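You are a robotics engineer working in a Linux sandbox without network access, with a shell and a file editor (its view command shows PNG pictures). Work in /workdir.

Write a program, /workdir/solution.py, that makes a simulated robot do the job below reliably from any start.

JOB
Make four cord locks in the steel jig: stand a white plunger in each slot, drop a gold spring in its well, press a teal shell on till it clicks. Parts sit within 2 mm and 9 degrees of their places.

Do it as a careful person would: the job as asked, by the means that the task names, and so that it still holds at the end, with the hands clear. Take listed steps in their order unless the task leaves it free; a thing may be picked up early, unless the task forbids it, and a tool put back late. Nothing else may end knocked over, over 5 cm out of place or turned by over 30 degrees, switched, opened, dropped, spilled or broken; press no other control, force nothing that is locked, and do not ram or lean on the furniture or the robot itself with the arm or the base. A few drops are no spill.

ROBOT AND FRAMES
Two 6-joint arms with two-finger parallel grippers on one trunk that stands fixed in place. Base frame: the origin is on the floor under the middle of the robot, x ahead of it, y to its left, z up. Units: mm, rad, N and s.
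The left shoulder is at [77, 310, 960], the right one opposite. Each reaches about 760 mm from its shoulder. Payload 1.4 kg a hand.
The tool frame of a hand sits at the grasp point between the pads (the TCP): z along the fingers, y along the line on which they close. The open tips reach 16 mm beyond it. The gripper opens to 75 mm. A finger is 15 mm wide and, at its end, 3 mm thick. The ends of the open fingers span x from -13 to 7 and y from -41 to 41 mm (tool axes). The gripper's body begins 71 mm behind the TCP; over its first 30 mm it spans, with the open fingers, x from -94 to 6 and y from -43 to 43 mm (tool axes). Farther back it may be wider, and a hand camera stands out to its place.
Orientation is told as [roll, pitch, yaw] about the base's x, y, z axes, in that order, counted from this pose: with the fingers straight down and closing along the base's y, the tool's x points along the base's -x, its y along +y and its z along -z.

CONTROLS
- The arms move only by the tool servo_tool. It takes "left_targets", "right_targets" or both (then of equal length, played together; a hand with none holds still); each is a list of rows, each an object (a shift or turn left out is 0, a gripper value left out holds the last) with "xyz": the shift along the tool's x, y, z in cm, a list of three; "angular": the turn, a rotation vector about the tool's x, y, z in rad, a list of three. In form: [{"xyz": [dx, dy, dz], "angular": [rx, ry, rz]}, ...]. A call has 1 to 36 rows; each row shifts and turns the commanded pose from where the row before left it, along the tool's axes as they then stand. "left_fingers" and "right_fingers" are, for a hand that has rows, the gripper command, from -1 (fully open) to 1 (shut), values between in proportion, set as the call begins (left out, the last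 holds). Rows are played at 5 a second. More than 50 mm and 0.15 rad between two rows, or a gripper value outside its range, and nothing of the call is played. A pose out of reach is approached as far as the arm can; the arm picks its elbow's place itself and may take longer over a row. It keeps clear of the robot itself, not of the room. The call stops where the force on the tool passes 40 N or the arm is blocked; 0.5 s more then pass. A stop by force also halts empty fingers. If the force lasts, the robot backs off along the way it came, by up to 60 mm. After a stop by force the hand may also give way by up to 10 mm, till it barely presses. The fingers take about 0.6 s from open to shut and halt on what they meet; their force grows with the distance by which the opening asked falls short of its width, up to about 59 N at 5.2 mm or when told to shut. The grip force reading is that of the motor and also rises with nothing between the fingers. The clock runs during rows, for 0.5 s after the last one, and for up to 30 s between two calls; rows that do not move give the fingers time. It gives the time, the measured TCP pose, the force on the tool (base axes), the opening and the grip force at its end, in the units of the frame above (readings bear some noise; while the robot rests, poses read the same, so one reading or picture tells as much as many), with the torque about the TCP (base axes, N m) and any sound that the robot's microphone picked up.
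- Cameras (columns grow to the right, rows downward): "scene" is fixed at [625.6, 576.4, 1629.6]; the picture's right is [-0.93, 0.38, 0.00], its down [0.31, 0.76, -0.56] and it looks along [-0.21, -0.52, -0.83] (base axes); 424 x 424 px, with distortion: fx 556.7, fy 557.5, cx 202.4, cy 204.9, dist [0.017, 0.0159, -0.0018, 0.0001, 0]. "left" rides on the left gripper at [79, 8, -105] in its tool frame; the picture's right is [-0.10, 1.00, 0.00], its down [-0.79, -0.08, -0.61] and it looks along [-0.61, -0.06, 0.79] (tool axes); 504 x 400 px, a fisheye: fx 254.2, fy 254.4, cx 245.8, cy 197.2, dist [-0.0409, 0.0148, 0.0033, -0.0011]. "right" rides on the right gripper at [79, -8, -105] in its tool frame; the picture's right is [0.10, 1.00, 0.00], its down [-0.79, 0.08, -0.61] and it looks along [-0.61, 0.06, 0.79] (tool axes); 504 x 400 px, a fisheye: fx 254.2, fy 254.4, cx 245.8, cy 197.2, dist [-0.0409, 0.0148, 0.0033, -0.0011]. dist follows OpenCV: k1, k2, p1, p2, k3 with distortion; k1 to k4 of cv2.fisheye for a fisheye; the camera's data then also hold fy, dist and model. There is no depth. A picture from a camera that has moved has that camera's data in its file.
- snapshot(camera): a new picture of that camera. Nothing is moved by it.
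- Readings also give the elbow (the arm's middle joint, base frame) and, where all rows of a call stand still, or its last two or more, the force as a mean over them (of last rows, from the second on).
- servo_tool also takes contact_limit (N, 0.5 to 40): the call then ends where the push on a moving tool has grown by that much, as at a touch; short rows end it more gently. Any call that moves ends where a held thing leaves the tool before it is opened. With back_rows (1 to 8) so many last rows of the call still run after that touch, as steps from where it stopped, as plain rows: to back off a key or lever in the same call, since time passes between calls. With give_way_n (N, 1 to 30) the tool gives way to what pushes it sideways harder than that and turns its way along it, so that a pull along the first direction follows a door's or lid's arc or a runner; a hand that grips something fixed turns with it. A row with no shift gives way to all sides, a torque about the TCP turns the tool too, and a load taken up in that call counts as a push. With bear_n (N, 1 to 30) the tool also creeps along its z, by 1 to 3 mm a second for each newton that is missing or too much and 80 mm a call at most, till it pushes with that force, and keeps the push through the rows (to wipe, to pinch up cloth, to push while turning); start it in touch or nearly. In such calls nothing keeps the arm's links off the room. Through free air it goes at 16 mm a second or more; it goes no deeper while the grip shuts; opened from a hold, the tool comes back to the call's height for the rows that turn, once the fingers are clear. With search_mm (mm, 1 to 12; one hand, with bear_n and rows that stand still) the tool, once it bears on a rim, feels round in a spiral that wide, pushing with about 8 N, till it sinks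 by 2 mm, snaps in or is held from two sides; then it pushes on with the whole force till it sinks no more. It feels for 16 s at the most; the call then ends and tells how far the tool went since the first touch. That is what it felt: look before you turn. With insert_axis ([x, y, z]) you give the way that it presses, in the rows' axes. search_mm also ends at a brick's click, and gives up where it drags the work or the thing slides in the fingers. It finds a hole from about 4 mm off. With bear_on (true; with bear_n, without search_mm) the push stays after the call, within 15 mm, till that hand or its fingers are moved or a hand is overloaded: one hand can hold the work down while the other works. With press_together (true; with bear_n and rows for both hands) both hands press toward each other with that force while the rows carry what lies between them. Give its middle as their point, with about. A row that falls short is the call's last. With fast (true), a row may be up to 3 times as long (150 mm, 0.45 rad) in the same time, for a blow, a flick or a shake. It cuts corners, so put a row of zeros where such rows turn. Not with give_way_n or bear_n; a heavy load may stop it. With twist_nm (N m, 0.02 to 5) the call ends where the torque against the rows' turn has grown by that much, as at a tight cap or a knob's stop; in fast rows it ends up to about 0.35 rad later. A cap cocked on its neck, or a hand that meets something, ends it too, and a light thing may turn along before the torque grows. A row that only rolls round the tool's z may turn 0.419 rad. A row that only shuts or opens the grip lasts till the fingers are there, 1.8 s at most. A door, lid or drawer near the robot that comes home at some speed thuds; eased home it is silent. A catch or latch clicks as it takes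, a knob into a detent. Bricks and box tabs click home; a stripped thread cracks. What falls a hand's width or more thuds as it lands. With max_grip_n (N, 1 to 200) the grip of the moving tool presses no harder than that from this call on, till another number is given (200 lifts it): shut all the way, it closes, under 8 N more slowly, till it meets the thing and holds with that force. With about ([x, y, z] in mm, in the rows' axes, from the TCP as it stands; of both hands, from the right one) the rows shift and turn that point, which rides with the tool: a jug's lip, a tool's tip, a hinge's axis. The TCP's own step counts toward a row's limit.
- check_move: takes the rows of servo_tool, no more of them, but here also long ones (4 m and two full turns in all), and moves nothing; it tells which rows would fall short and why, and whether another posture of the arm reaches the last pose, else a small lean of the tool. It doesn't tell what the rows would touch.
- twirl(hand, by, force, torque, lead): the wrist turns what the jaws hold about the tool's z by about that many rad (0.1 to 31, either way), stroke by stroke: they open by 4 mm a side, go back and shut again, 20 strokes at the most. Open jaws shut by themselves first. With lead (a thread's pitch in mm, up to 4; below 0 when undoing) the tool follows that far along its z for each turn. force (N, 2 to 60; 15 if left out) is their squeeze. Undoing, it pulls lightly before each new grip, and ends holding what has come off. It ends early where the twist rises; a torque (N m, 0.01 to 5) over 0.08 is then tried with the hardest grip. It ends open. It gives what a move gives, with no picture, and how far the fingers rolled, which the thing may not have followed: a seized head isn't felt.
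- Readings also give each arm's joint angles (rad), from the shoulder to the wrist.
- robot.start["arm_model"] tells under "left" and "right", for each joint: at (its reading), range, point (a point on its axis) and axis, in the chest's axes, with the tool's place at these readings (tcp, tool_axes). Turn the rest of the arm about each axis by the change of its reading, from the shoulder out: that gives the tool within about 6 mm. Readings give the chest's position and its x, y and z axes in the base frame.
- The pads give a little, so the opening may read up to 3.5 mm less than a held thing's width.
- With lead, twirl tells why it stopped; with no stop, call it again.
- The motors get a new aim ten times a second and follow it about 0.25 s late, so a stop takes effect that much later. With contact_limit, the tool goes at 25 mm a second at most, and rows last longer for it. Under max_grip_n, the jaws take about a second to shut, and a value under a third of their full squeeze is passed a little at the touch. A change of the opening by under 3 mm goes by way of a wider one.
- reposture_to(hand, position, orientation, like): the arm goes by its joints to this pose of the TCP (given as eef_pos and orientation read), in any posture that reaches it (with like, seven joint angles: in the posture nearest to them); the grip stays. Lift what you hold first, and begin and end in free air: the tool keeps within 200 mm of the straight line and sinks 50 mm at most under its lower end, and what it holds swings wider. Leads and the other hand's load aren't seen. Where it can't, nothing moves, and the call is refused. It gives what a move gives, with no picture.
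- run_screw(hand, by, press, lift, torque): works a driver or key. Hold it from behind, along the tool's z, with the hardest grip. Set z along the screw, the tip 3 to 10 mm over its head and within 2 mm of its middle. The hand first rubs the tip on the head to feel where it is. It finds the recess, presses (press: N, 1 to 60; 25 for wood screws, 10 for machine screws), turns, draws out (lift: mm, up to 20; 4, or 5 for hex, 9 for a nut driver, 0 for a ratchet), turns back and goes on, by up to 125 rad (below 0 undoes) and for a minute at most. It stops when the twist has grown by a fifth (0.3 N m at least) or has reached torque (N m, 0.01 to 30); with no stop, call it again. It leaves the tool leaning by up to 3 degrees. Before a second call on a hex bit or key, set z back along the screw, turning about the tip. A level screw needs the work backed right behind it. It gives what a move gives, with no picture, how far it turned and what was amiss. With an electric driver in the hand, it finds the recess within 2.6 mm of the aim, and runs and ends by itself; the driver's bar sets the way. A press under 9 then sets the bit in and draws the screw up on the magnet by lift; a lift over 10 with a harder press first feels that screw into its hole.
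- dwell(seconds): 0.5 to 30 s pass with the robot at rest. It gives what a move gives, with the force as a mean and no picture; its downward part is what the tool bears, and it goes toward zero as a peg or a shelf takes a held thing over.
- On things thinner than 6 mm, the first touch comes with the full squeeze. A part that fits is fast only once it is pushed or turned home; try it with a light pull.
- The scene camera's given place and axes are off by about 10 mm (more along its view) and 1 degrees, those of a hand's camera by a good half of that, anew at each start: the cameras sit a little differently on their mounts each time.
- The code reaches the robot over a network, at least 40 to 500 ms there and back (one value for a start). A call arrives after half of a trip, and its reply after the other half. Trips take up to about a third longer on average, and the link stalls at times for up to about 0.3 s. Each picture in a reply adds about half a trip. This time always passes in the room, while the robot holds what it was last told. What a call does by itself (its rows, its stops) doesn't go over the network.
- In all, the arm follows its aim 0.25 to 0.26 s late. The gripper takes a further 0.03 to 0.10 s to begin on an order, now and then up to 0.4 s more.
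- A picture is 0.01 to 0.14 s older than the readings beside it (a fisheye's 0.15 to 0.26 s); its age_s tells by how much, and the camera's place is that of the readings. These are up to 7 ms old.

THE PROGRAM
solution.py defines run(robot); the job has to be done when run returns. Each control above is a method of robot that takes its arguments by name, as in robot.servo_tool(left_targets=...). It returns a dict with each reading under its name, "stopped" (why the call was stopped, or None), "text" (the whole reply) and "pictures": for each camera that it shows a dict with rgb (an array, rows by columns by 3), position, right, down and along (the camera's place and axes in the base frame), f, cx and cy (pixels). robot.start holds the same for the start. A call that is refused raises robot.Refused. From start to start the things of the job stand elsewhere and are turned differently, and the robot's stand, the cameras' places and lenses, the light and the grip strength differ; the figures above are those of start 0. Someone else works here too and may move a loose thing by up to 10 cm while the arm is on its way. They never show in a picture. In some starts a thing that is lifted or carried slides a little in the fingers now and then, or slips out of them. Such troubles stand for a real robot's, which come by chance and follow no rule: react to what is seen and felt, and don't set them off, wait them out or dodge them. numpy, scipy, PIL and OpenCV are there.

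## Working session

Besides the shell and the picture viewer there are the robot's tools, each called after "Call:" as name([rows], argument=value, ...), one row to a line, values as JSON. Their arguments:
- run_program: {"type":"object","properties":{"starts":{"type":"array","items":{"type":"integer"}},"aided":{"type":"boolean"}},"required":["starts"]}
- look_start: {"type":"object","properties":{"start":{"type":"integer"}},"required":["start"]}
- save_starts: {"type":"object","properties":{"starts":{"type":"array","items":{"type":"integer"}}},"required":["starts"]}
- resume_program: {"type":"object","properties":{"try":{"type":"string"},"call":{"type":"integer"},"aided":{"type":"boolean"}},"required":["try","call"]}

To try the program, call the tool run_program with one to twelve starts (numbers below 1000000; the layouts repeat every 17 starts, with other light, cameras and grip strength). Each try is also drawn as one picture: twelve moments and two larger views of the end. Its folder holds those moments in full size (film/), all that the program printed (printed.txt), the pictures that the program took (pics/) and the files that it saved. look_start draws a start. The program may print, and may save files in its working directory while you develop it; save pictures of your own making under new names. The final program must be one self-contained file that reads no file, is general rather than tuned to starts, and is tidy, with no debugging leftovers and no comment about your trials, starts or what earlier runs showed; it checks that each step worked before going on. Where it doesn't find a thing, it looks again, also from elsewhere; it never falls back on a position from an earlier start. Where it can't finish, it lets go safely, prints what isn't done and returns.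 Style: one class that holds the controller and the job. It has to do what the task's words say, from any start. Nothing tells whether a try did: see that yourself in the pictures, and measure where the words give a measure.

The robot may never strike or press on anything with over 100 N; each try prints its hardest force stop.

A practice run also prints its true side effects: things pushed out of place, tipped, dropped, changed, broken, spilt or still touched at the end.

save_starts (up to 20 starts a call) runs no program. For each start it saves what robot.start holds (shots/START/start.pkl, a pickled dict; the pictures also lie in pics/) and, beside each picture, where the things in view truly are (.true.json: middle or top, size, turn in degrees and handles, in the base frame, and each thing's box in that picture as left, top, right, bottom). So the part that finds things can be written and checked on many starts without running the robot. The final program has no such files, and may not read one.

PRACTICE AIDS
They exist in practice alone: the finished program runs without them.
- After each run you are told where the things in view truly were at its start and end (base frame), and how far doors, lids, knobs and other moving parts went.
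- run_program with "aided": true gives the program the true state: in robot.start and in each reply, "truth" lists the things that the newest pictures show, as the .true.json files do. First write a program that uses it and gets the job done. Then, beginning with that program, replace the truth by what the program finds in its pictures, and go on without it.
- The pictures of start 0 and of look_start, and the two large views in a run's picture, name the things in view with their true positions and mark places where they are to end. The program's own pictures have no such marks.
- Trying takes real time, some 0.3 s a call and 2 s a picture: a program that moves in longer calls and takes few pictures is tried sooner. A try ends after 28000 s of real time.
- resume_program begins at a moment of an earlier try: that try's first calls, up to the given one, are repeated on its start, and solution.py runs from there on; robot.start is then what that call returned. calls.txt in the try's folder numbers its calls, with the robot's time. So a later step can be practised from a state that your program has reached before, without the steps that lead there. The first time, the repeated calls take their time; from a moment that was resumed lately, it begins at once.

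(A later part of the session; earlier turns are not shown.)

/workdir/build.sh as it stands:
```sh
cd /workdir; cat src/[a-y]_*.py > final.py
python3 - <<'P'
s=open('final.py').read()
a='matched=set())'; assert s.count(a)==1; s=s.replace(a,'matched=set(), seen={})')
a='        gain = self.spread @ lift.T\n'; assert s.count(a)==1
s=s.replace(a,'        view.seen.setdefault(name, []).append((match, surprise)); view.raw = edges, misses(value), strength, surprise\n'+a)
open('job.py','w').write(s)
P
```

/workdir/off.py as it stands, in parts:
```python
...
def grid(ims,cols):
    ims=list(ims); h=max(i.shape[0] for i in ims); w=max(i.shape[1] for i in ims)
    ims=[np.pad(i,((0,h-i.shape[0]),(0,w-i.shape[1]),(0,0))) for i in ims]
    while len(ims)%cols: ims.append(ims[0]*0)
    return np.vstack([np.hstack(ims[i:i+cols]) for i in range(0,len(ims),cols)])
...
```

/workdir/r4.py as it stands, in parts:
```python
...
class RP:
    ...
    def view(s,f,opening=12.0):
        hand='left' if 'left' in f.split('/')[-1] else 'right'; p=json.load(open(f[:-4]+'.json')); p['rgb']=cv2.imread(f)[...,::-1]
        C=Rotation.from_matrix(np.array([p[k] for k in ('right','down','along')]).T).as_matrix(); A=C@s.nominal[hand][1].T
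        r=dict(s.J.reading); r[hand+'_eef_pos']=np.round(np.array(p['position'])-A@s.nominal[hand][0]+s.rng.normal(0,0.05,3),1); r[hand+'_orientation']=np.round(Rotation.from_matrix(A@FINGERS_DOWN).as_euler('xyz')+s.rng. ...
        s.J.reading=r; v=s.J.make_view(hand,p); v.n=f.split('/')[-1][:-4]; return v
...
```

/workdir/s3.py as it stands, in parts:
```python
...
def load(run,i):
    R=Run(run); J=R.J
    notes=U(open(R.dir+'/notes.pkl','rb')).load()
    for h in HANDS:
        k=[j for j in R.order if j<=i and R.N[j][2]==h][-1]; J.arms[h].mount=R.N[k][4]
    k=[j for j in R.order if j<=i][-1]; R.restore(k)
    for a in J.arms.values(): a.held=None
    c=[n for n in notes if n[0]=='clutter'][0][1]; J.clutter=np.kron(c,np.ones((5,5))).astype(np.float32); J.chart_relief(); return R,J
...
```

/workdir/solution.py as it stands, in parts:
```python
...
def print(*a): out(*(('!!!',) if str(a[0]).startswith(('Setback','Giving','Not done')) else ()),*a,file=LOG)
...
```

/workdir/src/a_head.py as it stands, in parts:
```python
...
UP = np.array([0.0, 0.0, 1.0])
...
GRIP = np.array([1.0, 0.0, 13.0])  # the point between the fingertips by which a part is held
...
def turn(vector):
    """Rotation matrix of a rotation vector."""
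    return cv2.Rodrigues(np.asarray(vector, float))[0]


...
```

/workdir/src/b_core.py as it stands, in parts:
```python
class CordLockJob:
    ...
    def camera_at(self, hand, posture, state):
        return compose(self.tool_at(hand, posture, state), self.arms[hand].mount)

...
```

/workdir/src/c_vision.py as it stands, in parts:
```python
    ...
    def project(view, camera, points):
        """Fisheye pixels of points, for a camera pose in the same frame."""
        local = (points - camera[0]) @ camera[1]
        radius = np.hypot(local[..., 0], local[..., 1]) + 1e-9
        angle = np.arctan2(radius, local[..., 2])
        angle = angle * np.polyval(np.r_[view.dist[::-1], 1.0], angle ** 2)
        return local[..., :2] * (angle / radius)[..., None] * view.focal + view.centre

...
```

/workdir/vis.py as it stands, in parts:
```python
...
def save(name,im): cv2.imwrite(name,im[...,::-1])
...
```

```bash
cd /workdir; cat /tmp/a.txt /tmp/b.txt | cut -c1-250; for n in 1012 1013 1020 1009; do echo == $n; grep -E '^!!!|Traceback|Error|ERR' runs/032_start$n/dev.txt | sed 's/.*ERR/ERR/' | cut -c1-130 | awk '/^ERR/{printf "%s ", $3 $4 $5 $6; next}{print ""; print}'; echo; done; grep -v '^    ' runs/032_start1020/dev.txt | sed -n '/forced/,$p' | cut -c1-200 | head -16
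```

```text
028_start157 123 med 0.09 max 0.7 doubtful 0 [] 26s
028_start149 104 med 0.17 max 1.1 doubtful 0 [] 39s
028_start144 109 med 0.10 max 0.8 doubtful 0 [] 39s
028_start141 122 med 0.15 max 1.2 doubtful 0 [] 35s
027_start136 128 med 0.12 max 2.6 doubtful 0 ['465r:spring e2.6  z23', '494r:jig e0.1 NOMATCH z29'] 42s
027_start134 119 med 0.11 max 0.9 doubtful 0 [] 40s
027_start132 117 med 0.22 max 1.0 doubtful 0 ['221l:spring e0.6 NOMATCH z43', '223l:spring e0.6 NOMATCH z43'] 24s
027_start130 131 med 0.24 max 1.3 doubtful 0 [] 31s
026_start128 111 med 0.05 max 0.5 doubtful 0 [] 14s
026_start110 111 med 0.08 max 1.2 doubtful 0 [] 14s
024_start126 116 med 0.12 max 1.0 doubtful 0 [] 25s
024_start124 120 med 0.19 max 1.9 doubtful 0 [] 50s
028_start150 117 med 0.15 max 2.4 doubtful 0 ['23l:plunger e2.4  z118'] 43s
028_start147 108 med 0.15 max 1.0 doubtful 0 [] 46s
028_start142 119 med 0.08 max 0.3 doubtful 0 [] 37s
028_start140 120 med 0.13 max 1.0 doubtful 0 [] 40s
027_start135 118 med 0.10 max 0.5 doubtful 0 [] 40s
027_start133 119 med 0.09 max 0.5 doubtful 0 [] 39s
027_start131 118 med 0.16 max 1.4 doubtful 0 [] 21s
027_start129 121 med 0.18 max 2.0 doubtful 0 ['398l:jig e2.0  z108'] 29s
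026_start123 148 med 0.06 max 0.4 doubtful 0 [] 20s
024_start127 120 med 0.11 max 0.9 doubtful 0 [] 37s
024_start125 100 med 0.09 max 0.3 doubtful 0 [] 44s
024_start123 115 med 0.15 max 1.0 doubtful 0 [] 21s
== 1012
[-0.67-1.240.15]true [0.84-0.050.5 [0.44-1.030.06] [0.87-0.550.13] [0.67-0.410.14] [0.38-0.240.62] [0.34-0.81-0.43] [0.04-0.7-0.28] 
!!! Setback: forced.
[-0.1-0.51-0.19]true [1.160.11-0.76] [1.24-0.67-0.74] [0.73-0.18-0.6 [1.29-0.4-1.29] 
!!! Giving up: end of test.

!!! Not done: slot 1 lacks its spring, shell.

!!! Not done: slot 2 lacks its plunger, spring, shell.

!!! Not done: slot 3 lacks its plunger, spring, shell.

!!! Not done: slot 4 lacks its spring, shell.

== 1013
[-0.020.190.33]true [0.531.42-2.84] [0.570.71-2.44] [0.840.24-1.57] [0.790.15-1.89] 
!!! Setback: forced.
[-0.160.970.02]true [-0.290.34-0.34]true [0.820.32-0.13] [0.210.57-0.32] [0.740.04-0.77] 
!!! Giving up: end of test.

!!! Not done: slot 1 lacks its plunger, spring, shell.

!!! Not done: slot 2 lacks its plunger, spring, shell.

!!! Not done: slot 3 lacks its spring, shell.

!!! Not done: slot 4 lacks its spring, shell.

== 1020
[-0.340.19-0.51]true 
!!! INSPECT plunger [460.  30. 741.] 100.0 [60, 64, 68, 72] score 1.72 [444.7  21.3 751.4] ang [72. -0.  5.] tilt 5 TRUE [([444.0,

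!!! SETTLE [444.7  21.3 749.5] ang [72.  0.  0.] tilt 0 TRUE [([444.0, 21.0, 749.0], 70.0, 0)]
[2.08-0.3-0.97] [1.78-0.72-1.65] [1.54-1.23-0.78] [1.71-0.33-1.64] 
!!! Setback: forced.
[-0.620.17-0.1] 
!!! Giving up: end of test.

!!! Not done: slot 1 lacks its spring, shell.

!!! Not done: slot 2 lacks its plunger, spring, shell.

!!! Not done: slot 3 lacks its plunger, spring, shell.

!!! Not done: slot 4 lacks its plunger, spring, shell.

== 1009
[-0.010.43-0.38]true 
!!! INSPECT plunger [479.  60. 734.] 100.0 [60, 64, 68, 72] score 1.88 [479.3  69.2 750.3] ang [57.  2.  0.] tilt 2 TRUE [([478.0,

!!! SETTLE [479.3  69.2 749.5] ang [57.  0.  0.] tilt 0 TRUE [([478.0, 69.0, 749.0], 59.0, 0)]
[1.78-0.85-2.55] [0.61-0.44-2.79] [0.78-0.69-2.82] [1.15-0.98-3.66] 
!!! Setback: forced.
[0.02-0.35-0.83] [0.64-1.32-1.34] [0.76-0.85-0.89] [0.79-0.27-1.13] [0.96-0.83-1.07] 
!!! Giving up: end of test.

!!! Not done: slot 1 lacks its plunger, spring, shell.

!!! Not done: slot 2 lacks its plunger, spring, shell.

!!! Not done: slot 3 lacks its spring, shell.

!!! Not done: slot 4 lacks its spring, shell.

!!! Setback: forced.
  look 117 l None  0.0s 
  look 124 l None spr!:0.22/0.5,0.85/0.7,0.85/0.7,0.85/0.7,0.85/0.7 0.3s 
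  look 126 l None plu:0.63/0.5,0.98/1.6,0.98/1.6,0.98/1.6,0.98/1.6 spr!:0.87/0.3,0.87/0.3,0.87/0.3,0.87/0.3,0.87/0.3,0.87/0.3,0.87/0.3,0.87/0.3,0.87/0.3,0.87/0.3 she:0.96/0.5,0.69/0.9,0.56/0.8,0.96/0.
  look 128 l None plu:0.95/0.6 spr:0.92/0.4,0.92/0.4,0.92/0.4,0.92/0.4,0.92/0.4 0.3s 
  look 130 l None she:0.91/0.7 0.0s 
  look 121 r None she:0.17/1.6,0.98/1.5,0.98/1.5,0.98/1.5,0.98/1.5 jig:0.97/2.1 0.3s 
  look 133 r None she:0.93/0.3,0.93/0.3,0.93/0.3,0.93/0.3,0.45/0.8 0.3s 
  look 135 r None she:0.94/0.8 jig:0.92/1.0 0.1s 
  look 137 r None jig:0.91/0.7 she:0.98/0.8 0.1s 
  look 139 r None  0.0s 
PLAN plunger 1 left end=False tilt=0.17 up=0.17 op=17.0 low=False cost=0.10 slot None (array([460.03,  11.21, 771.37]), np.float64(-1.6)) 2.8s
  look 142 l plunger plu:0.72/1.0,0.99/1.2,0.99/1.2,0.99/1.2,0.99/1.2 0.2s 
  look 144 l plunger plu:0.99/1.2 0.0s 
  look 148 l plunger plu:0.99/0.9 0.0s 
  look 153 l plunger plu:0.99/1.0 0.0s 
```

```bash
cd /workdir; grep -E 'look (221|223) ' runs/027_start132/dev.txt | cut -c1-170; grep -E 'look (494|465) ' runs/027_start136/dev.txt | cut -c1-170; sh build.sh && cp final.py solution.py && cp -r src src_bak10 && python3 -c "import solution; print('ok')"; grep -nE 'truth|pickle|open\(' solution.py; awk 'length>135' solution.py | wc -l
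```

```text
  look 221 l spring spr!:0.47/1.3,0.47/1.3,0.47/1.3,0.47/1.3,0.47/1.3,0.47/1.9,0.87/0.8,0.87/0.8,0.87/0.8,0.87/0.8,0.47/1.9 plu:0.89/1.6 0.5s 
  look 223 l spring spr!:0.00/1.8,0.00/1.8,0.00/1.8,0.00/1.8,0.00/1.8,0.00/2.0,0.87/0.8,0.87/0.8,0.87/0.8,0.87/0.8,0.00/2.0 plu:0.94/0.7 0.6s 
  look 465 r spring spr!:0.38/1.8,0.38/1.8,0.38/1.8,0.38/1.8,0.38/1.8,0.23/2.2,0.23/2.2 plu:0.86/0.7 0.4s 
  look 494 r jig jig:0.47/1.0,0.47/1.0,0.52/1.1,0.52/1.1,0.27/13.0,0.69/1.1,0.71/0.8,0.71/0.8,0.71/0.8,0.56/0.5,0.69/1.1 she:0.95/0.7 0.6s foot [-70.06  -1.77   7.86] ERR
ok
1
```

Call:
run_program(starts=[1026,1027,1028,1029,1030,1031,1032,1033,1034,1035,1036,1037])

```text
start 1026: the program ran to its end; ended at 690 s after 592 calls; force stops 0; side effects: none; picture: runs/033_start1026/film.png
truly, at the start (base frame, mm): steel jig middle [570.0, -79.0, 750.0], turned -176.0 degrees; white plunger middle [441.0, 219.0, 762.0], turned -77.0 degrees; white plunger middle [455.0, 161.0, 762.0], turned -77.0 degrees; white plunger middle [488.0, 230.0, 762.0], turned -77.0 degrees; white plunger middle [502.0, 172.0, 762.0], turned -77.0 degrees; teal shell middle [555.0, -186.0, 763.0], turned -94.0 degrees; teal shell middle [550.0, -246.0, 763.0], turned -94.0 degrees; teal shell middle [603.0, -190.0, 763.0], turned -94.0 degrees; teal shell middle [598.0, -250.0, 763.0], turned -94.0 degrees; spring holder middle [385.0, -7.0, 749.0], turned -113.0 degrees; plunger holder middle [472.0, 196.0, 749.0], turned -77.0 degrees; finished teal lock middle [395.0, -170.0, 746.0], turned -78.0 degrees; lid middle [660.0, 50.0, 799.0], turned 98.0 degrees; lidded box for finished locks middle [660.0, 50.0, 770.0], turned 98.0 degrees; shell holder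 middle [576.0, -218.0, 749.0], turned -94.0 degrees
truly, at the end (base frame, mm): steel jig middle [570.0, -79.0, 750.0], turned -176.0 degrees; white plunger middle [501.0, -84.0, 765.0], turned 4.0 degrees; white plunger middle [547.0, -80.0, 765.0], turned 4.0 degrees; teal shell middle [593.0, -78.0, 773.0], turned -175.0 degrees; teal shell middle [639.0, -74.0, 773.0], turned 5.0 degrees; teal shell middle [547.0, -80.0, 773.0], turned 4.0 degrees; teal shell middle [501.0, -84.0, 773.0], turned 4.0 degrees; narrow yellow prong middle [368.0, 563.0, 745.0], turned -94.0 degrees; finished teal lock middle [395.0, -170.0, 746.0], turned -78.0 degrees; plunger holder middle [473.0, 196.0, 749.0], turned -77.0 degrees; shell holder middle [577.0, -218.0, 749.0], turned -95.0 degrees
All four cord locks are made.

start 1027: the program ran to its end; ended at 1025 s after 683 calls; force stops 0; side effects: none; picture: runs/033_start1027/film.png
truly, at the start (base frame, mm): steel jig middle [365.0, 40.0, 750.0], turned -90.0 degrees; white plunger middle [296.0, 239.0, 762.0], turned -62.0 degrees; white plunger middle [323.0, 186.0, 762.0], turned -62.0 degrees; white plunger middle [338.0, 261.0, 762.0], turned -62.0 degrees; white plunger middle [366.0, 208.0, 762.0], turned -62.0 degrees; teal shell middle [328.0, -160.0, 763.0], turned -77.0 degrees; teal shell middle [341.0, -218.0, 763.0], turned -77.0 degrees; teal shell middle [375.0, -149.0, 763.0], turned -77.0 degrees; teal shell middle [388.0, -208.0, 763.0], turned -77.0 degrees; spring holder middle [274.0, 59.0, 749.0], turned -92.0 degrees; finished teal lock middle [245.0, -120.0, 746.0], turned -78.0 degrees; shell holder middle [358.0, -184.0, 749.0], turned -77.0 degrees;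 plunger holder middle [331.0, 224.0, 749.0], turned -62.0 degrees; lid middle [510.0, 100.0, 799.0], turned 98.0 degrees; lidded box for finished locks middle [510.0, 100.0, 770.0], turned 98.0 degrees; ink pad middle [570.0, -200.0, 748.0], turned 90.0 degrees
truly, at the end (base frame, mm): steel jig middle [365.0, 40.0, 750.0], turned -90.0 degrees; gold spring middle [365.0, 18.0, 771.0], turned 15.0 degrees; white plunger middle [365.0, 109.0, 765.0], turned -90.0 degrees; white plunger middle [365.0, -29.0, 765.0], turned -90.0 degrees; white plunger middle [365.0, 63.0, 765.0], turned -90.0 degrees; teal shell middle [365.0, 109.0, 773.0], turned -91.0 degrees; teal shell middle [365.0, 17.0, 773.0], turned -90.0 degrees; teal shell middle [365.0, -29.0, 773.0], turned -91.0 degrees; teal shell middle [365.0, 63.0, 773.0], turned -91.0 degrees; narrow yellow prong middle [218.0, 613.0, 745.0], turned -94.0 degrees; plunger holder middle [331.0, 224.0, 749.0], turned -62.0 degrees; shell holder middle [358.0, -184.0, 749.0], turned -77.0 degrees; clear bag of shells middle [597.0, 408.0, 752.0]; finished teal lock middle [245.0, -120.0, 746.0], turned -78.0 degrees
Setback: a part slipped out of the left hand.
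All four cord locks are made.

start 1028: the program ran to its end; ended at 650 s after 586 calls; force stops 0; side effects: none; picture: runs/033_start1028/film.png
truly, at the start (base frame, mm): steel jig middle [465.0, -60.0, 750.0], turned -90.0 degrees; white plunger middle [391.0, 158.0, 762.0], turned -84.0 degrees; white plunger middle [397.0, 98.0, 762.0], turned -84.0 degrees; white plunger middle [439.0, 163.0, 762.0], turned -84.0 degrees; white plunger middle [445.0, 104.0, 762.0], turned -84.0 degrees; teal shell middle [475.0, -217.0, 763.0], turned -93.0 degrees; teal shell middle [472.0, -277.0, 763.0], turned -93.0 degrees; teal shell middle [523.0, -219.0, 763.0], turned -93.0 degrees; teal shell middle [520.0, -279.0, 763.0], turned -93.0 degrees; finished teal lock middle [345.0, -220.0, 746.0], turned -78.0 degrees; spring holder middle [340.0, -28.0, 749.0], turned -121.0 degrees; plunger holder middle [418.0, 131.0, 749.0], turned -84.0 degrees; shell holder middle [497.0, -248.0, 749.0], turned -93.0 degrees; lid middle [610.0, 0.0, 799.0], turned 98.0 degrees; lidded box for finished locks middle [610.0, 0.0, 770.0], turned 98.0 degrees; ink pad middle [670.0, -300.0, 748.0], turned 90.0 degrees
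truly, at the end (base frame, mm): steel jig middle [465.0, -60.0, 750.0], turned -90.0 degrees; white plunger middle [465.0, -37.0, 765.0], turned -90.0 degrees; white plunger middle [465.0, -129.0, 765.0], turned -90.0 degrees; white plunger middle [465.0, 9.0, 765.0], turned -90.0 degrees; white plunger middle [465.0, -83.0, 765.0], turned -90.0 degrees; gold spring middle [465.0, 9.0, 771.0], turned -60.0 degrees; teal shell middle [465.0, 9.0, 773.0], turned -91.0 degrees; teal shell middle [465.0, -83.0, 773.0], turned -91.0 degrees; teal shell middle [465.0, -129.0, 773.0], turned -91.0 degrees; teal shell middle [465.0, -37.0, 773.0], turned -91.0 degrees; finished teal lock middle [345.0, -220.0, 746.0], turned -78.0 degrees; shell holder middle [497.0, -248.0, 749.0], turned -93.0 degrees; plunger holder middle [418.0, 131.0, 749.0], turned -84.0 degrees
Setback: a part slipped out of the right hand.
All four cord locks are made.

start 1029: the program ran to its end; ended at 545 s after 535 calls; force stops 0; side effects: none; picture: runs/033_start1029/film.png
truly, at the start (base frame, mm): steel jig middle [365.0, 40.0, 750.0], turned -90.0 degrees; white plunger middle [240.0, 231.0, 762.0], turned -96.0 degrees; white plunger middle [235.0, 171.0, 762.0], turned -96.0 degrees; white plunger middle [288.0, 226.0, 762.0], turned -96.0 degrees; white plunger middle [282.0, 166.0, 762.0], turned -96.0 degrees; teal shell middle [338.0, -139.0, 763.0], turned -107.0 degrees; teal shell middle [320.0, -196.0, 763.0], turned -107.0 degrees; teal shell middle [384.0, -154.0, 763.0], turned -107.0 degrees; teal shell middle [366.0, -211.0, 763.0], turned -107.0 degrees; spring holder middle [282.0, 50.0, 749.0], turned -76.0 degrees; plunger holder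 middle [261.0, 199.0, 749.0], turned -96.0 degrees; lid middle [510.0, 100.0, 799.0], turned 98.0 degrees; shell holder middle [352.0, -175.0, 749.0], turned -107.0 degrees; finished teal lock middle [245.0, -120.0, 746.0], turned -78.0 degrees; lidded box for finished locks middle [510.0, 100.0, 770.0], turned 98.0 degrees; ink pad middle [570.0, -200.0, 748.0], turned 90.0 degrees
truly, at the end (base frame, mm): steel jig middle [365.0, 40.0, 750.0], turned -90.0 degrees; white plunger middle [365.0, 17.0, 765.0], turned -90.0 degrees; gold spring middle [365.0, 108.0, 771.0], turned 90.0 degrees; white plunger middle [365.0, 63.0, 765.0], turned -90.0 degrees; gold spring middle [366.0, 62.0, 771.0], turned 161.0 degrees; white plunger middle [365.0, -29.0, 765.0], turned -90.0 degrees; gold spring middle [365.0, -29.0, 771.0], turned -116.0 degrees; white plunger middle [365.0, 109.0, 765.0], turned -89.0 degrees; gold spring middle [365.0, 18.0, 771.0], turned -58.0 degrees; teal shell middle [365.0, 109.0, 773.0], turned -89.0 degrees; teal shell middle [365.0, 17.0, 773.0], turned -89.0 degrees; teal shell middle [365.0, -29.0, 773.0], turned -89.0 degrees; teal shell middle [365.0, 63.0, 773.0], turned -89.0 degrees; plunger holder middle [261.0, 199.0, 749.0], turned -96.0 degrees; shell holder middle [352.0, -175.0, 749.0], turned -107.0 degrees; finished teal lock middle [245.0, -120.0, 746.0], turned -78.0 degrees
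All four cord locks are made.

start 1030: the program ran to its end; ended at 604 s after 553 calls; force stops 0; side effects: none; picture: runs/033_start1030/film.png
truly, at the start (base frame, mm): steel jig middle [365.0, -10.0, 750.0], turned -90.0 degrees; white plunger middle [302.0, 216.0, 762.0], turned -114.0 degrees; gold spring middle [275.0, 47.0, 760.0], turned 89.0 degrees; white plunger middle [277.0, 162.0, 762.0], turned -114.0 degrees; gold spring middle [275.0, 11.0, 760.0], turned 159.0 degrees; white plunger middle [346.0, 197.0, 762.0], turned -114.0 degrees; white plunger middle [321.0, 142.0, 762.0], turned -114.0 degrees; teal shell middle [308.0, -204.0, 763.0], turned -90.0 degrees; teal shell middle [308.0, -264.0, 763.0], turned -90.0 degrees; teal shell middle [356.0, -203.0, 763.0], turned -90.0 degrees; teal shell middle [356.0, -263.0, 763.0], turned -90.0 degrees; spring holder middle [274.0, -7.0, 749.0], turned -91.0 degrees; shell holder middle [332.0, -233.0, 749.0], turned -90.0 degrees; finished teal lock middle [245.0, -170.0, 746.0], turned -78.0 degrees; plunger holder middle [312.0, 179.0, 749.0], turned -114.0 degrees; lid middle [510.0, 50.0, 799.0], turned 98.0 degrees
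truly, at the end (base frame, mm): steel jig middle [365.0, -10.0, 750.0], turned -90.0 degrees; white plunger middle [365.0, -33.0, 765.0], turned 90.0 degrees; gold spring middle [365.0, 59.0, 771.0], turned 90.0 degrees; white plunger middle [365.0, 59.0, 765.0], turned -90.0 degrees; gold spring middle [365.0, 13.0, 771.0], turned 146.0 degrees; white plunger middle [365.0, -79.0, 765.0], turned 90.0 degrees; white plunger middle [365.0, 13.0, 765.0], turned -91.0 degrees; teal shell middle [365.0, -79.0, 773.0], turned -90.0 degrees; teal shell middle [365.0, 13.0, 773.0], turned -90.0 degrees; teal shell middle [365.0, -33.0, 773.0], turned -90.0 degrees; teal shell middle [365.0, 59.0, 773.0], turned -91.0 degrees; shell holder middle [332.0, -233.0, 749.0], turned -90.0 degrees; plunger holder middle [312.0, 179.0, 749.0], turned -114.0 degrees; finished teal lock middle [245.0, -170.0, 746.0], turned -78.0 degrees; clear bag of shells middle [597.0, 358.0, 752.0]
All four cord locks are made.

start 1031: the program ran to its end; ended at 627 s after 532 calls; force stops 0; side effects: none; picture: runs/033_start1031/film.png
truly, at the start (base frame, mm): steel jig middle [515.0, -60.0, 750.0], turned -90.0 degrees; white plunger middle [453.0, 138.0, 762.0], turned -72.0 degrees; white plunger middle [472.0, 81.0, 762.0], turned -72.0 degrees; white plunger middle [499.0, 153.0, 762.0], turned -72.0 degrees; white plunger middle [518.0, 96.0, 762.0], turned -72.0 degrees; teal shell middle [558.0, -228.0, 763.0], turned -111.0 degrees; teal shell middle [537.0, -284.0, 763.0], turned -111.0 degrees; teal shell middle [603.0, -245.0, 763.0], turned -111.0 degrees; teal shell middle [582.0, -301.0, 763.0], turned -111.0 degrees; finished teal lock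 middle [395.0, -220.0, 746.0], turned -78.0 degrees; narrow yellow prong middle [368.0, 513.0, 745.0], turned -94.0 degrees; spring holder middle [426.0, -114.0, 749.0], turned -108.0 degrees; shell holder middle [570.0, -264.0, 749.0], turned -111.0 degrees; plunger holder middle [485.0, 117.0, 749.0], turned -72.0 degrees; lid middle [660.0, 0.0, 799.0], turned 98.0 degrees
truly, at the end (base frame, mm): steel jig middle [515.0, -60.0, 750.0], turned -90.0 degrees; white plunger middle [515.0, -129.0, 765.0], turned -90.0 degrees; white plunger middle [515.0, -83.0, 765.0], turned -90.0 degrees; gold spring middle [515.0, -36.0, 771.0], turned 145.0 degrees; white plunger middle [515.0, 9.0, 765.0], turned -90.0 degrees; gold spring middle [515.0, -83.0, 771.0], turned -120.0 degrees; white plunger middle [515.0, -37.0, 765.0], turned -90.0 degrees; gold spring middle [515.0, -129.0, 771.0], turned -99.0 degrees; teal shell middle [515.0, 9.0, 773.0], turned -90.0 degrees; teal shell middle [515.0, -129.0, 773.0], turned -90.0 degrees; teal shell middle [515.0, -37.0, 773.0], turned -90.0 degrees; teal shell middle [515.0, -83.0, 773.0], turned -90.0 degrees; narrow yellow prong middle [368.0, 513.0, 745.0], turned -94.0 degrees; finished teal lock middle [395.0, -220.0, 746.0], turned -78.0 degrees; shell holder middle [569.0, -264.0, 749.0], turned -111.0 degrees; spring holder middle [426.0, -113.0, 749.0], turned -108.0 degrees
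All four cord locks are made.

start 1032: the program ran to its end; ended at 702 s after 526 calls; force stops 0; side effects: none; picture: runs/033_start1032/film.png
truly, at the start (base frame, mm): steel jig middle [415.0, 90.0, 750.0], turned -90.0 degrees; white plunger middle [320.0, 319.0, 762.0], turned -106.0 degrees; white plunger middle [304.0, 261.0, 762.0], turned -106.0 degrees; white plunger middle [366.0, 305.0, 762.0], turned -106.0 degrees; white plunger middle [350.0, 248.0, 762.0], turned -106.0 degrees; teal shell middle [447.0, -99.0, 763.0], turned -79.0 degrees; teal shell middle [459.0, -158.0, 763.0], turned -79.0 degrees; teal shell middle [494.0, -89.0, 763.0], turned -79.0 degrees; teal shell middle [506.0, -148.0, 763.0], turned -79.0 degrees; spring holder middle [342.0, 117.0, 749.0], turned -79.0 degrees; plunger holder middle [335.0, 283.0, 749.0], turned -106.0 degrees; lid middle [560.0, 150.0, 799.0], turned 98.0 degrees; lidded box for finished locks middle [560.0, 150.0, 770.0], turned 98.0 degrees; finished teal lock middle [295.0, -70.0, 746.0], turned -78.0 degrees; shell holder middle [477.0, -123.0, 749.0], turned -79.0 degrees; CHECKED stamp middle [690.0, -30.0, 779.0], turned 100.0 degrees
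truly, at the end (base frame, mm): steel jig middle [415.0, 90.0, 750.0], turned -90.0 degrees; white plunger middle [415.0, 67.0, 765.0], turned 90.0 degrees; white plunger middle [415.0, 21.0, 765.0], turned 90.0 degrees; teal shell middle [415.0, 159.0, 773.0], turned -90.0 degrees; teal shell middle [415.0, 67.0, 773.0], turned -91.0 degrees; teal shell middle [415.0, 113.0, 773.0], turned -90.0 degrees; teal shell middle [415.0, 21.0, 773.0], turned -91.0 degrees; plunger holder middle [335.0, 283.0, 749.0], turned -106.0 degrees; spring holder middle [342.0, 118.0, 749.0], turned -79.0 degrees; clear bag of shells middle [647.0, 458.0, 752.0]
All four cord locks are made.

start 1033: the program ran to its end; ended at 579 s after 531 calls; force stops 0; side effects: none; picture: runs/033_start1033/film.png
truly, at the start (base frame, mm): steel jig middle [249.0, 287.0, 750.0], turned -101.0 degrees; white plunger middle [355.0, 230.0, 762.0], turned -96.0 degrees; white plunger middle [349.0, 170.0, 762.0], turned -96.0 degrees; white plunger middle [403.0, 225.0, 762.0], turned -96.0 degrees; white plunger middle [396.0, 165.0, 762.0], turned -96.0 degrees; teal shell middle [319.0, -100.0, 763.0], turned -64.0 degrees; teal shell middle [345.0, -154.0, 763.0], turned -64.0 degrees; teal shell middle [362.0, -79.0, 763.0], turned -64.0 degrees; teal shell middle [388.0, -133.0, 763.0], turned -64.0 degrees; spring holder middle [252.0, 54.0, 749.0], turned -69.0 degrees; plunger holder middle [376.0, 198.0, 749.0], turned -96.0 degrees; finished teal lock middle [245.0, -120.0, 746.0], turned -78.0 degrees; shell holder middle [354.0, -117.0, 749.0], turned -64.0 degrees; lid middle [510.0, 100.0, 799.0], turned 98.0 degrees; lidded box for finished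 locks middle [510.0, 100.0, 770.0], turned 98.0 degrees; clear bag of shells middle [597.0, 408.0, 752.0]
truly, at the end (base frame, mm): steel jig middle [249.0, 287.0, 750.0], turned -101.0 degrees; white plunger middle [236.0, 220.0, 765.0], turned -101.0 degrees; white plunger middle [244.0, 264.0, 765.0], turned -102.0 degrees; white plunger middle [263.0, 355.0, 765.0], turned 79.0 degrees; white plunger middle [253.0, 309.0, 765.0], turned 78.0 degrees; teal shell middle [244.0, 264.0, 773.0], turned -102.0 degrees; teal shell middle [236.0, 220.0, 773.0], turned -102.0 degrees; teal shell middle [253.0, 309.0, 773.0], turned 78.0 degrees; teal shell middle [263.0, 355.0, 773.0], turned 78.0 degrees; plunger holder middle [376.0, 198.0, 749.0], turned -96.0 degrees; clear bag of shells middle [597.0, 408.0, 752.0]; finished teal lock middle [245.0, -120.0, 746.0], turned -78.0 degrees; shell holder middle [353.0, -117.0, 749.0], turned -65.0 degrees; cord lock shell middle [654.0, 513.0, 743.0], turned 48.0 degrees; cord lock shell middle [663.0, 490.0, 743.0], turned 175.0 degrees; cord lock shell middle [668.0, 472.0, 743.0], turned 143.0 degrees
Setback: the spring fixture is not where it was.
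All four cord locks are made.

start 1034: the program ran to its end; ended at 1052 s after 701 calls; force stops 0; side effects: none; picture: runs/033_start1034/film.png
truly, at the start (base frame, mm): steel jig middle [616.0, -130.0, 750.0], turned -1.0 degrees; white plunger middle [476.0, 114.0, 762.0], turned -76.0 degrees; white plunger middle [491.0, 56.0, 762.0], turned -76.0 degrees; white plunger middle [523.0, 126.0, 762.0], turned -76.0 degrees; white plunger middle [538.0, 67.0, 762.0], turned -76.0 degrees; teal shell middle [566.0, -240.0, 763.0], turned -113.0 degrees; teal shell middle [543.0, -296.0, 763.0], turned -113.0 degrees; teal shell middle [610.0, -259.0, 763.0], turned -113.0 degrees; teal shell middle [587.0, -314.0, 763.0], turned -113.0 degrees; finished teal lock middle [445.0, -220.0, 746.0], turned -78.0 degrees; narrow yellow prong middle [418.0, 513.0, 745.0], turned -94.0 degrees; spring holder middle [474.0, -111.0, 749.0], turned -100.0 degrees; shell holder middle [576.0, -277.0, 749.0], turned -113.0 degrees
truly, at the end (base frame, mm): steel jig middle [616.0, -130.0, 750.0], turned -1.0 degrees; white plunger middle [685.0, -130.0, 765.0], turned 179.0 degrees; gold spring middle [685.0, -131.0, 771.0], turned 59.0 degrees; white plunger middle [639.0, -130.0, 765.0], turned 179.0 degrees; gold spring middle [640.0, -130.0, 771.0], turned 123.0 degrees; white plunger middle [593.0, -130.0, 765.0], turned 179.0 degrees; gold spring middle [593.0, -130.0, 771.0], turned -179.0 degrees; white plunger middle [547.0, -129.0, 765.0], turned -1.0 degrees; gold spring middle [547.0, -128.0, 771.0], turned -103.0 degrees; teal shell middle [593.0, -130.0, 773.0], turned 179.0 degrees; teal shell middle [547.0, -129.0, 773.0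], turned 180.0 degrees; teal shell middle [639.0, -130.0, 773.0], turned -1.0 degrees; teal shell middle [685.0, -130.0, 773.0], turned 180.0 degrees; narrow yellow prong middle [418.0, 513.0, 745.0], turned -94.0 degrees; finished teal lock middle [445.0, -220.0, 746.0], turned -78.0 degrees; shell holder middle [577.0, -277.0, 749.0], turned -113.0 degrees
All four cord locks are made.

start 1035: the program ran to its end; ended at 754 s after 652 calls; force stops 0; side effects: none; picture: runs/033_start1035/film.png
truly, at the start (base frame, mm): steel jig middle [316.0, 336.0, 750.0], turned 97.0 degrees; white plunger middle [432.0, 352.0, 762.0], turned -112.0 degrees; white plunger middle [409.0, 296.0, 762.0], turned -112.0 degrees; white plunger middle [476.0, 333.0, 762.0], turned -112.0 degrees; white plunger middle [453.0, 278.0, 762.0], turned -112.0 degrees; teal shell middle [459.0, 42.0, 763.0], turned -59.0 degrees; teal shell middle [490.0, -9.0, 763.0], turned -59.0 degrees; teal shell middle [500.0, 67.0, 763.0], turned -59.0 degrees; teal shell middle [531.0, 16.0, 763.0], turned -59.0 degrees; plunger holder middle [442.0, 315.0, 749.0], turned -112.0 degrees; spring holder middle [347.0, 135.0, 749.0], turned -94.0 degrees; lid middle [610.0, 200.0, 799.0], turned 98.0 degrees; finished teal lock middle [345.0, -20.0, 746.0], turned -78.0 degrees; lidded box for finished locks middle [610.0, 200.0, 770.0], turned 98.0 degrees; shell holder middle [495.0, 29.0, 749.0], turned -59.0 degrees
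truly, at the end (base frame, mm): steel jig middle [316.0, 336.0, 750.0], turned 97.0 degrees; white plunger middle [313.0, 359.0, 765.0], turned -82.0 degrees; white plunger middle [307.0, 405.0, 765.0], turned -83.0 degrees; teal shell middle [313.0, 359.0, 773.0], turned 98.0 degrees; teal shell middle [325.0, 268.0, 773.0], turned -82.0 degrees; teal shell middle [319.0, 313.0, 773.0], turned -82.0 degrees; teal shell middle [307.0, 405.0, 773.0], turned 98.0 degrees; plunger holder middle [442.0, 315.0, 749.0], turned -112.0 degrees; spring holder middle [346.0, 135.0, 749.0], turned -93.0 degrees
Setback: a part slipped out of the left hand.
Setback: the left hand does not get to a shell.
All four cord locks are made.

start 1036: the program ran to its end; ended at 678 s after 543 calls; force stops 0; side effects: none; picture: runs/033_start1036/film.png
truly, at the start (base frame, mm): steel jig middle [515.0, -10.0, 750.0], turned -90.0 degrees; white plunger middle [392.0, 215.0, 762.0], turned -113.0 degrees; white plunger middle [369.0, 160.0, 762.0], turned -113.0 degrees; white plunger middle [437.0, 197.0, 762.0], turned -113.0 degrees; white plunger middle [414.0, 141.0, 762.0], turned -113.0 degrees; teal shell middle [484.0, -205.0, 763.0], turned -66.0 degrees; teal shell middle [509.0, -260.0, 763.0], turned -66.0 degrees; teal shell middle [527.0, -185.0, 763.0], turned -66.0 degrees; teal shell middle [552.0, -240.0, 763.0], turned -66.0 degrees; spring holder middle [395.0, 9.0, 749.0], turned -69.0 degrees; plunger holder middle [403.0, 178.0, 749.0], turned -113.0 degrees; finished teal lock middle [395.0, -170.0, 746.0], turned -78.0 degrees; lid middle [660.0, 50.0, 799.0], turned 98.0 degrees; shell holder middle [518.0, -223.0, 749.0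], turned -66.0 degrees; lidded box for finished locks middle [660.0, 50.0, 770.0], turned 98.0 degrees
truly, at the end (base frame, mm): steel jig middle [515.0, -10.0, 750.0], turned -90.0 degrees; white plunger middle [515.0, 13.0, 765.0], turned 90.0 degrees; white plunger middle [515.0, -79.0, 765.0], turned -90.0 degrees; gold spring middle [514.0, -79.0, 771.0], turned 144.0 degrees; white plunger middle [515.0, 59.0, 765.0], turned 90.0 degrees; white plunger middle [515.0, -33.0, 765.0], turned -91.0 degrees; teal shell middle [515.0, -33.0, 773.0], turned 89.0 degrees; teal shell middle [515.0, 59.0, 773.0], turned 89.0 degrees; teal shell middle [515.0, -79.0, 773.0], turned 90.0 degrees; teal shell middle [515.0, 13.0, 773.0], turned 89.0 degrees; plunger holder middle [402.0, 179.0, 749.0], turned -113.0 degrees; finished teal lock middle [395.0, -170.0, 746.0], turned -78.0 degrees; shell holder middle [519.0, -222.0, 749.0], turned -66.0 degrees
All four cord locks are made.

start 1037: the program ran to its end; ended at 1010 s after 712 calls; force stops 0; side effects: none; picture: runs/033_start1037/film.png
truly, at the start (base frame, mm): steel jig middle [590.0, -129.0, 750.0], turned -93.0 degrees; white plunger middle [456.0, 313.0, 762.0], turned -59.0 degrees; white plunger middle [487.0, 261.0, 762.0], turned -59.0 degrees; white plunger middle [497.0, 337.0, 762.0], turned -59.0 degrees; white plunger middle [528.0, 286.0, 762.0], turned -59.0 degrees; teal shell middle [479.0, -84.0, 763.0], turned -91.0 degrees; teal shell middle [478.0, -144.0, 763.0], turned -91.0 degrees; teal shell middle [527.0, -84.0, 763.0], turned -91.0 degrees; teal shell middle [526.0, -144.0, 763.0], turned -91.0 degrees; finished teal lock middle [395.0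, -70.0, 746.0], turned -78.0 degrees; narrow yellow prong middle [368.0, 663.0, 745.0], turned -94.0 degrees; shell holder middle [503.0, -114.0, 749.0], turned -91.0 degrees; plunger holder middle [492.0, 299.0, 749.0], turned -59.0 degrees
truly, at the end (base frame, mm): steel jig middle [590.0, -129.0, 750.0], turned -93.0 degrees; white plunger middle [587.0, -198.0, 765.0], turned 87.0 degrees; white plunger middle [589.0, -152.0, 765.0], turned -93.0 degrees; white plunger middle [594.0, -60.0, 765.0], turned -93.0 degrees; white plunger middle [591.0, -106.0, 765.0], turned -94.0 degrees; teal shell middle [587.0, -198.0, 773.0], turned -94.0 degrees; teal shell middle [591.0, -106.0, 773.0], turned -94.0 degrees; teal shell middle [589.0, -152.0, 773.0], turned -94.0 degrees; teal shell middle [594.0, -60.0, 773.0], turned -94.0 degrees; plunger holder middle [492.0, 299.0, 749.0], turned -59.0 degrees
All four cord locks are made.
```

```bash
cd /workdir; cmp solution.py runs/033_start1026/solution.py && echo "solution.py = version run in 033"; cmp solution.py final.py && echo same_as_final; ls runs | tail -14; ls runs/033_start1027 runs/033_start1027/film; for d in runs/033_*; do echo "$d: $(tr '\n' '|' < $d/printed.txt)"; done; python3 -c "
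from PIL import Image; print(Image.open('runs/033_start1027/film.png').size)"
```

```text
solution.py = version run in 033
same_as_final
032_start1013
032_start1020
033_start1026
033_start1027
033_start1028
033_start1029
033_start1030
033_start1031
033_start1032
033_start1033
033_start1034
033_start1035
033_start1036
033_start1037
runs/033_start1027:
calls.txt
film
film.png
pics
printed.txt
solution.py

runs/033_start1027/film:
00_0s.png
01_44s.png
02_88s.png
03_125s.png
04_177s.png
05_246s.png
06_342s.png
07_473s.png
08_659s.png
09_772s.png
10_904s.png
11_1025s.png
runs/033_start1026: All four cord locks are made.|
runs/033_start1027: Setback: a part slipped out of the left hand.|All four cord locks are made.|
runs/033_start1028: Setback: a part slipped out of the right hand.|All four cord locks are made.|
runs/033_start1029: All four cord locks are made.|
runs/033_start1030: All four cord locks are made.|
runs/033_start1031: All four cord locks are made.|
runs/033_start1032: All four cord locks are made.|
runs/033_start1033: Setback: the spring fixture is not where it was.|All four cord locks are made.|
runs/033_start1034: All four cord locks are made.|
runs/033_start1035: Setback: a part slipped out of the left hand.|Setback: the left hand does not get to a shell.|All four cord locks are made.|
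runs/033_start1036: All four cord locks are made.|
runs/033_start1037: All four cord locks are made.|
(1280, 1000)
```

View /workdir/runs/033_start1027/film.png

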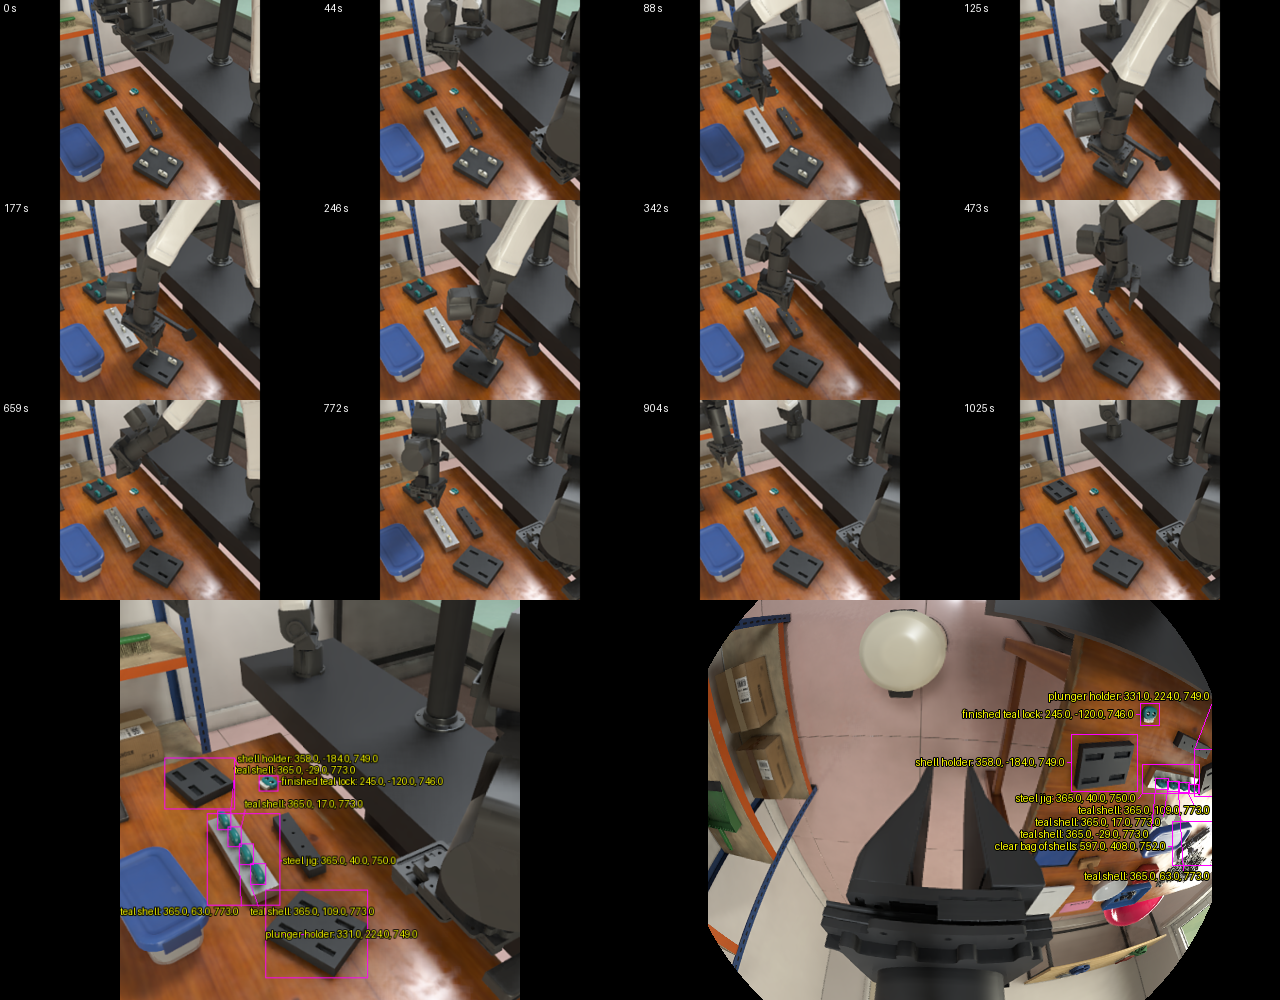

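```bash
cd /workdir; cat > chk.py <<'E'
from r4 import *
JIG={1026:(570,-79,-176),1027:(365,40,-90),1028:(465,-60,-90),1029:(365,40,-90),1030:(365,-10,-90),1031:(515,-60,-90),1032:(415,90,-90),1033:(249,287,-101),1034:(616,-130,-1),1035:(316,336,97),1036:(515,-10,-90),1037:(590,-129,-93)}
SH={1026:(576,-218),1027:(358,-184),1028:(497,-248),1029:(352,-175),1030:(332,-233),1031:(570,-264),1032:(477,-123),1033:(354,-117),1034:(576,-277),1035:(495,29),1036:(518,-223),1037:(503,-114)}
ims=[]
for n in JIG:
    R=RP(f'033_start{n}'); P=[]
    for f in R.files:
        p=json.load(open(f[:-4]+'.json')); h='left' if 'left' in f else 'right'
        A=np.array([p[k] for k in ('right','down','along')]).T@R.nominal[h][1].T; P.append(np.array(p['position'])-A@R.nominal[h][0]+A@GRIP)
    P=np.array(P); x,y,a=JIG[n]; ax=turn(np.radians(a)*UP); loc=(P-[x,y,0])@ax
    first=next(k for k in range(60,len(P)) if np.linalg.norm(P[k,:2]-SH[n])<62 and P[k,2]<785 and abs(loc[k,1])>35)
    k=next(k for k in range(first,len(P)) if abs(loc[k,1])<25 and abs(loc[k,0])<100 and P[k,2]<835)
    for j in (k-1,):
        v=R.view(R.files[j]); cam=R.J.camera_at(v.hand,v.posture,R.J.state)
        u=R.J.project(v,cam,np.array([x,y,765.])+np.array([[-100,0,0],[100,0,0]])@ax.T); c=u.mean(0); r=max(60,np.abs(u[0]-u[1]).max()/2+12)
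        M=np.array([[250/r,0,250-c[0]*250/r],[0,250/r,190-c[1]*250/r]]); im=cv2.warpAffine(v.image,M,(500,380),flags=cv2.INTER_CUBIC)
        im=np.ascontiguousarray(255*(np.clip(im,0,255)/255)**0.8); cv2.putText(im,f'{n} {v.n}',(4,16),0,0.6,(255,255,0),2); ims.append(im)
    print(n,R.files[k-1].split('/')[-1],len(P))
save('pics/springs_a.png',grid(ims[:6],3)); save('pics/springs_b.png',grid(ims[6:],3))
E
python3 chk.py
```

```text
1026 467_right.png 133
1027 569_right.png 155
1028 563_right.png 134
1029 553_right.png 122
1030 409_right.png 124
1031 410_right.png 124
1032 402_right.png 122
1033 461_left.png 125
1034 533_right.png 156
1035 516_left.png 146
1036 467_right.png 123
1037 596_right.png 158
```

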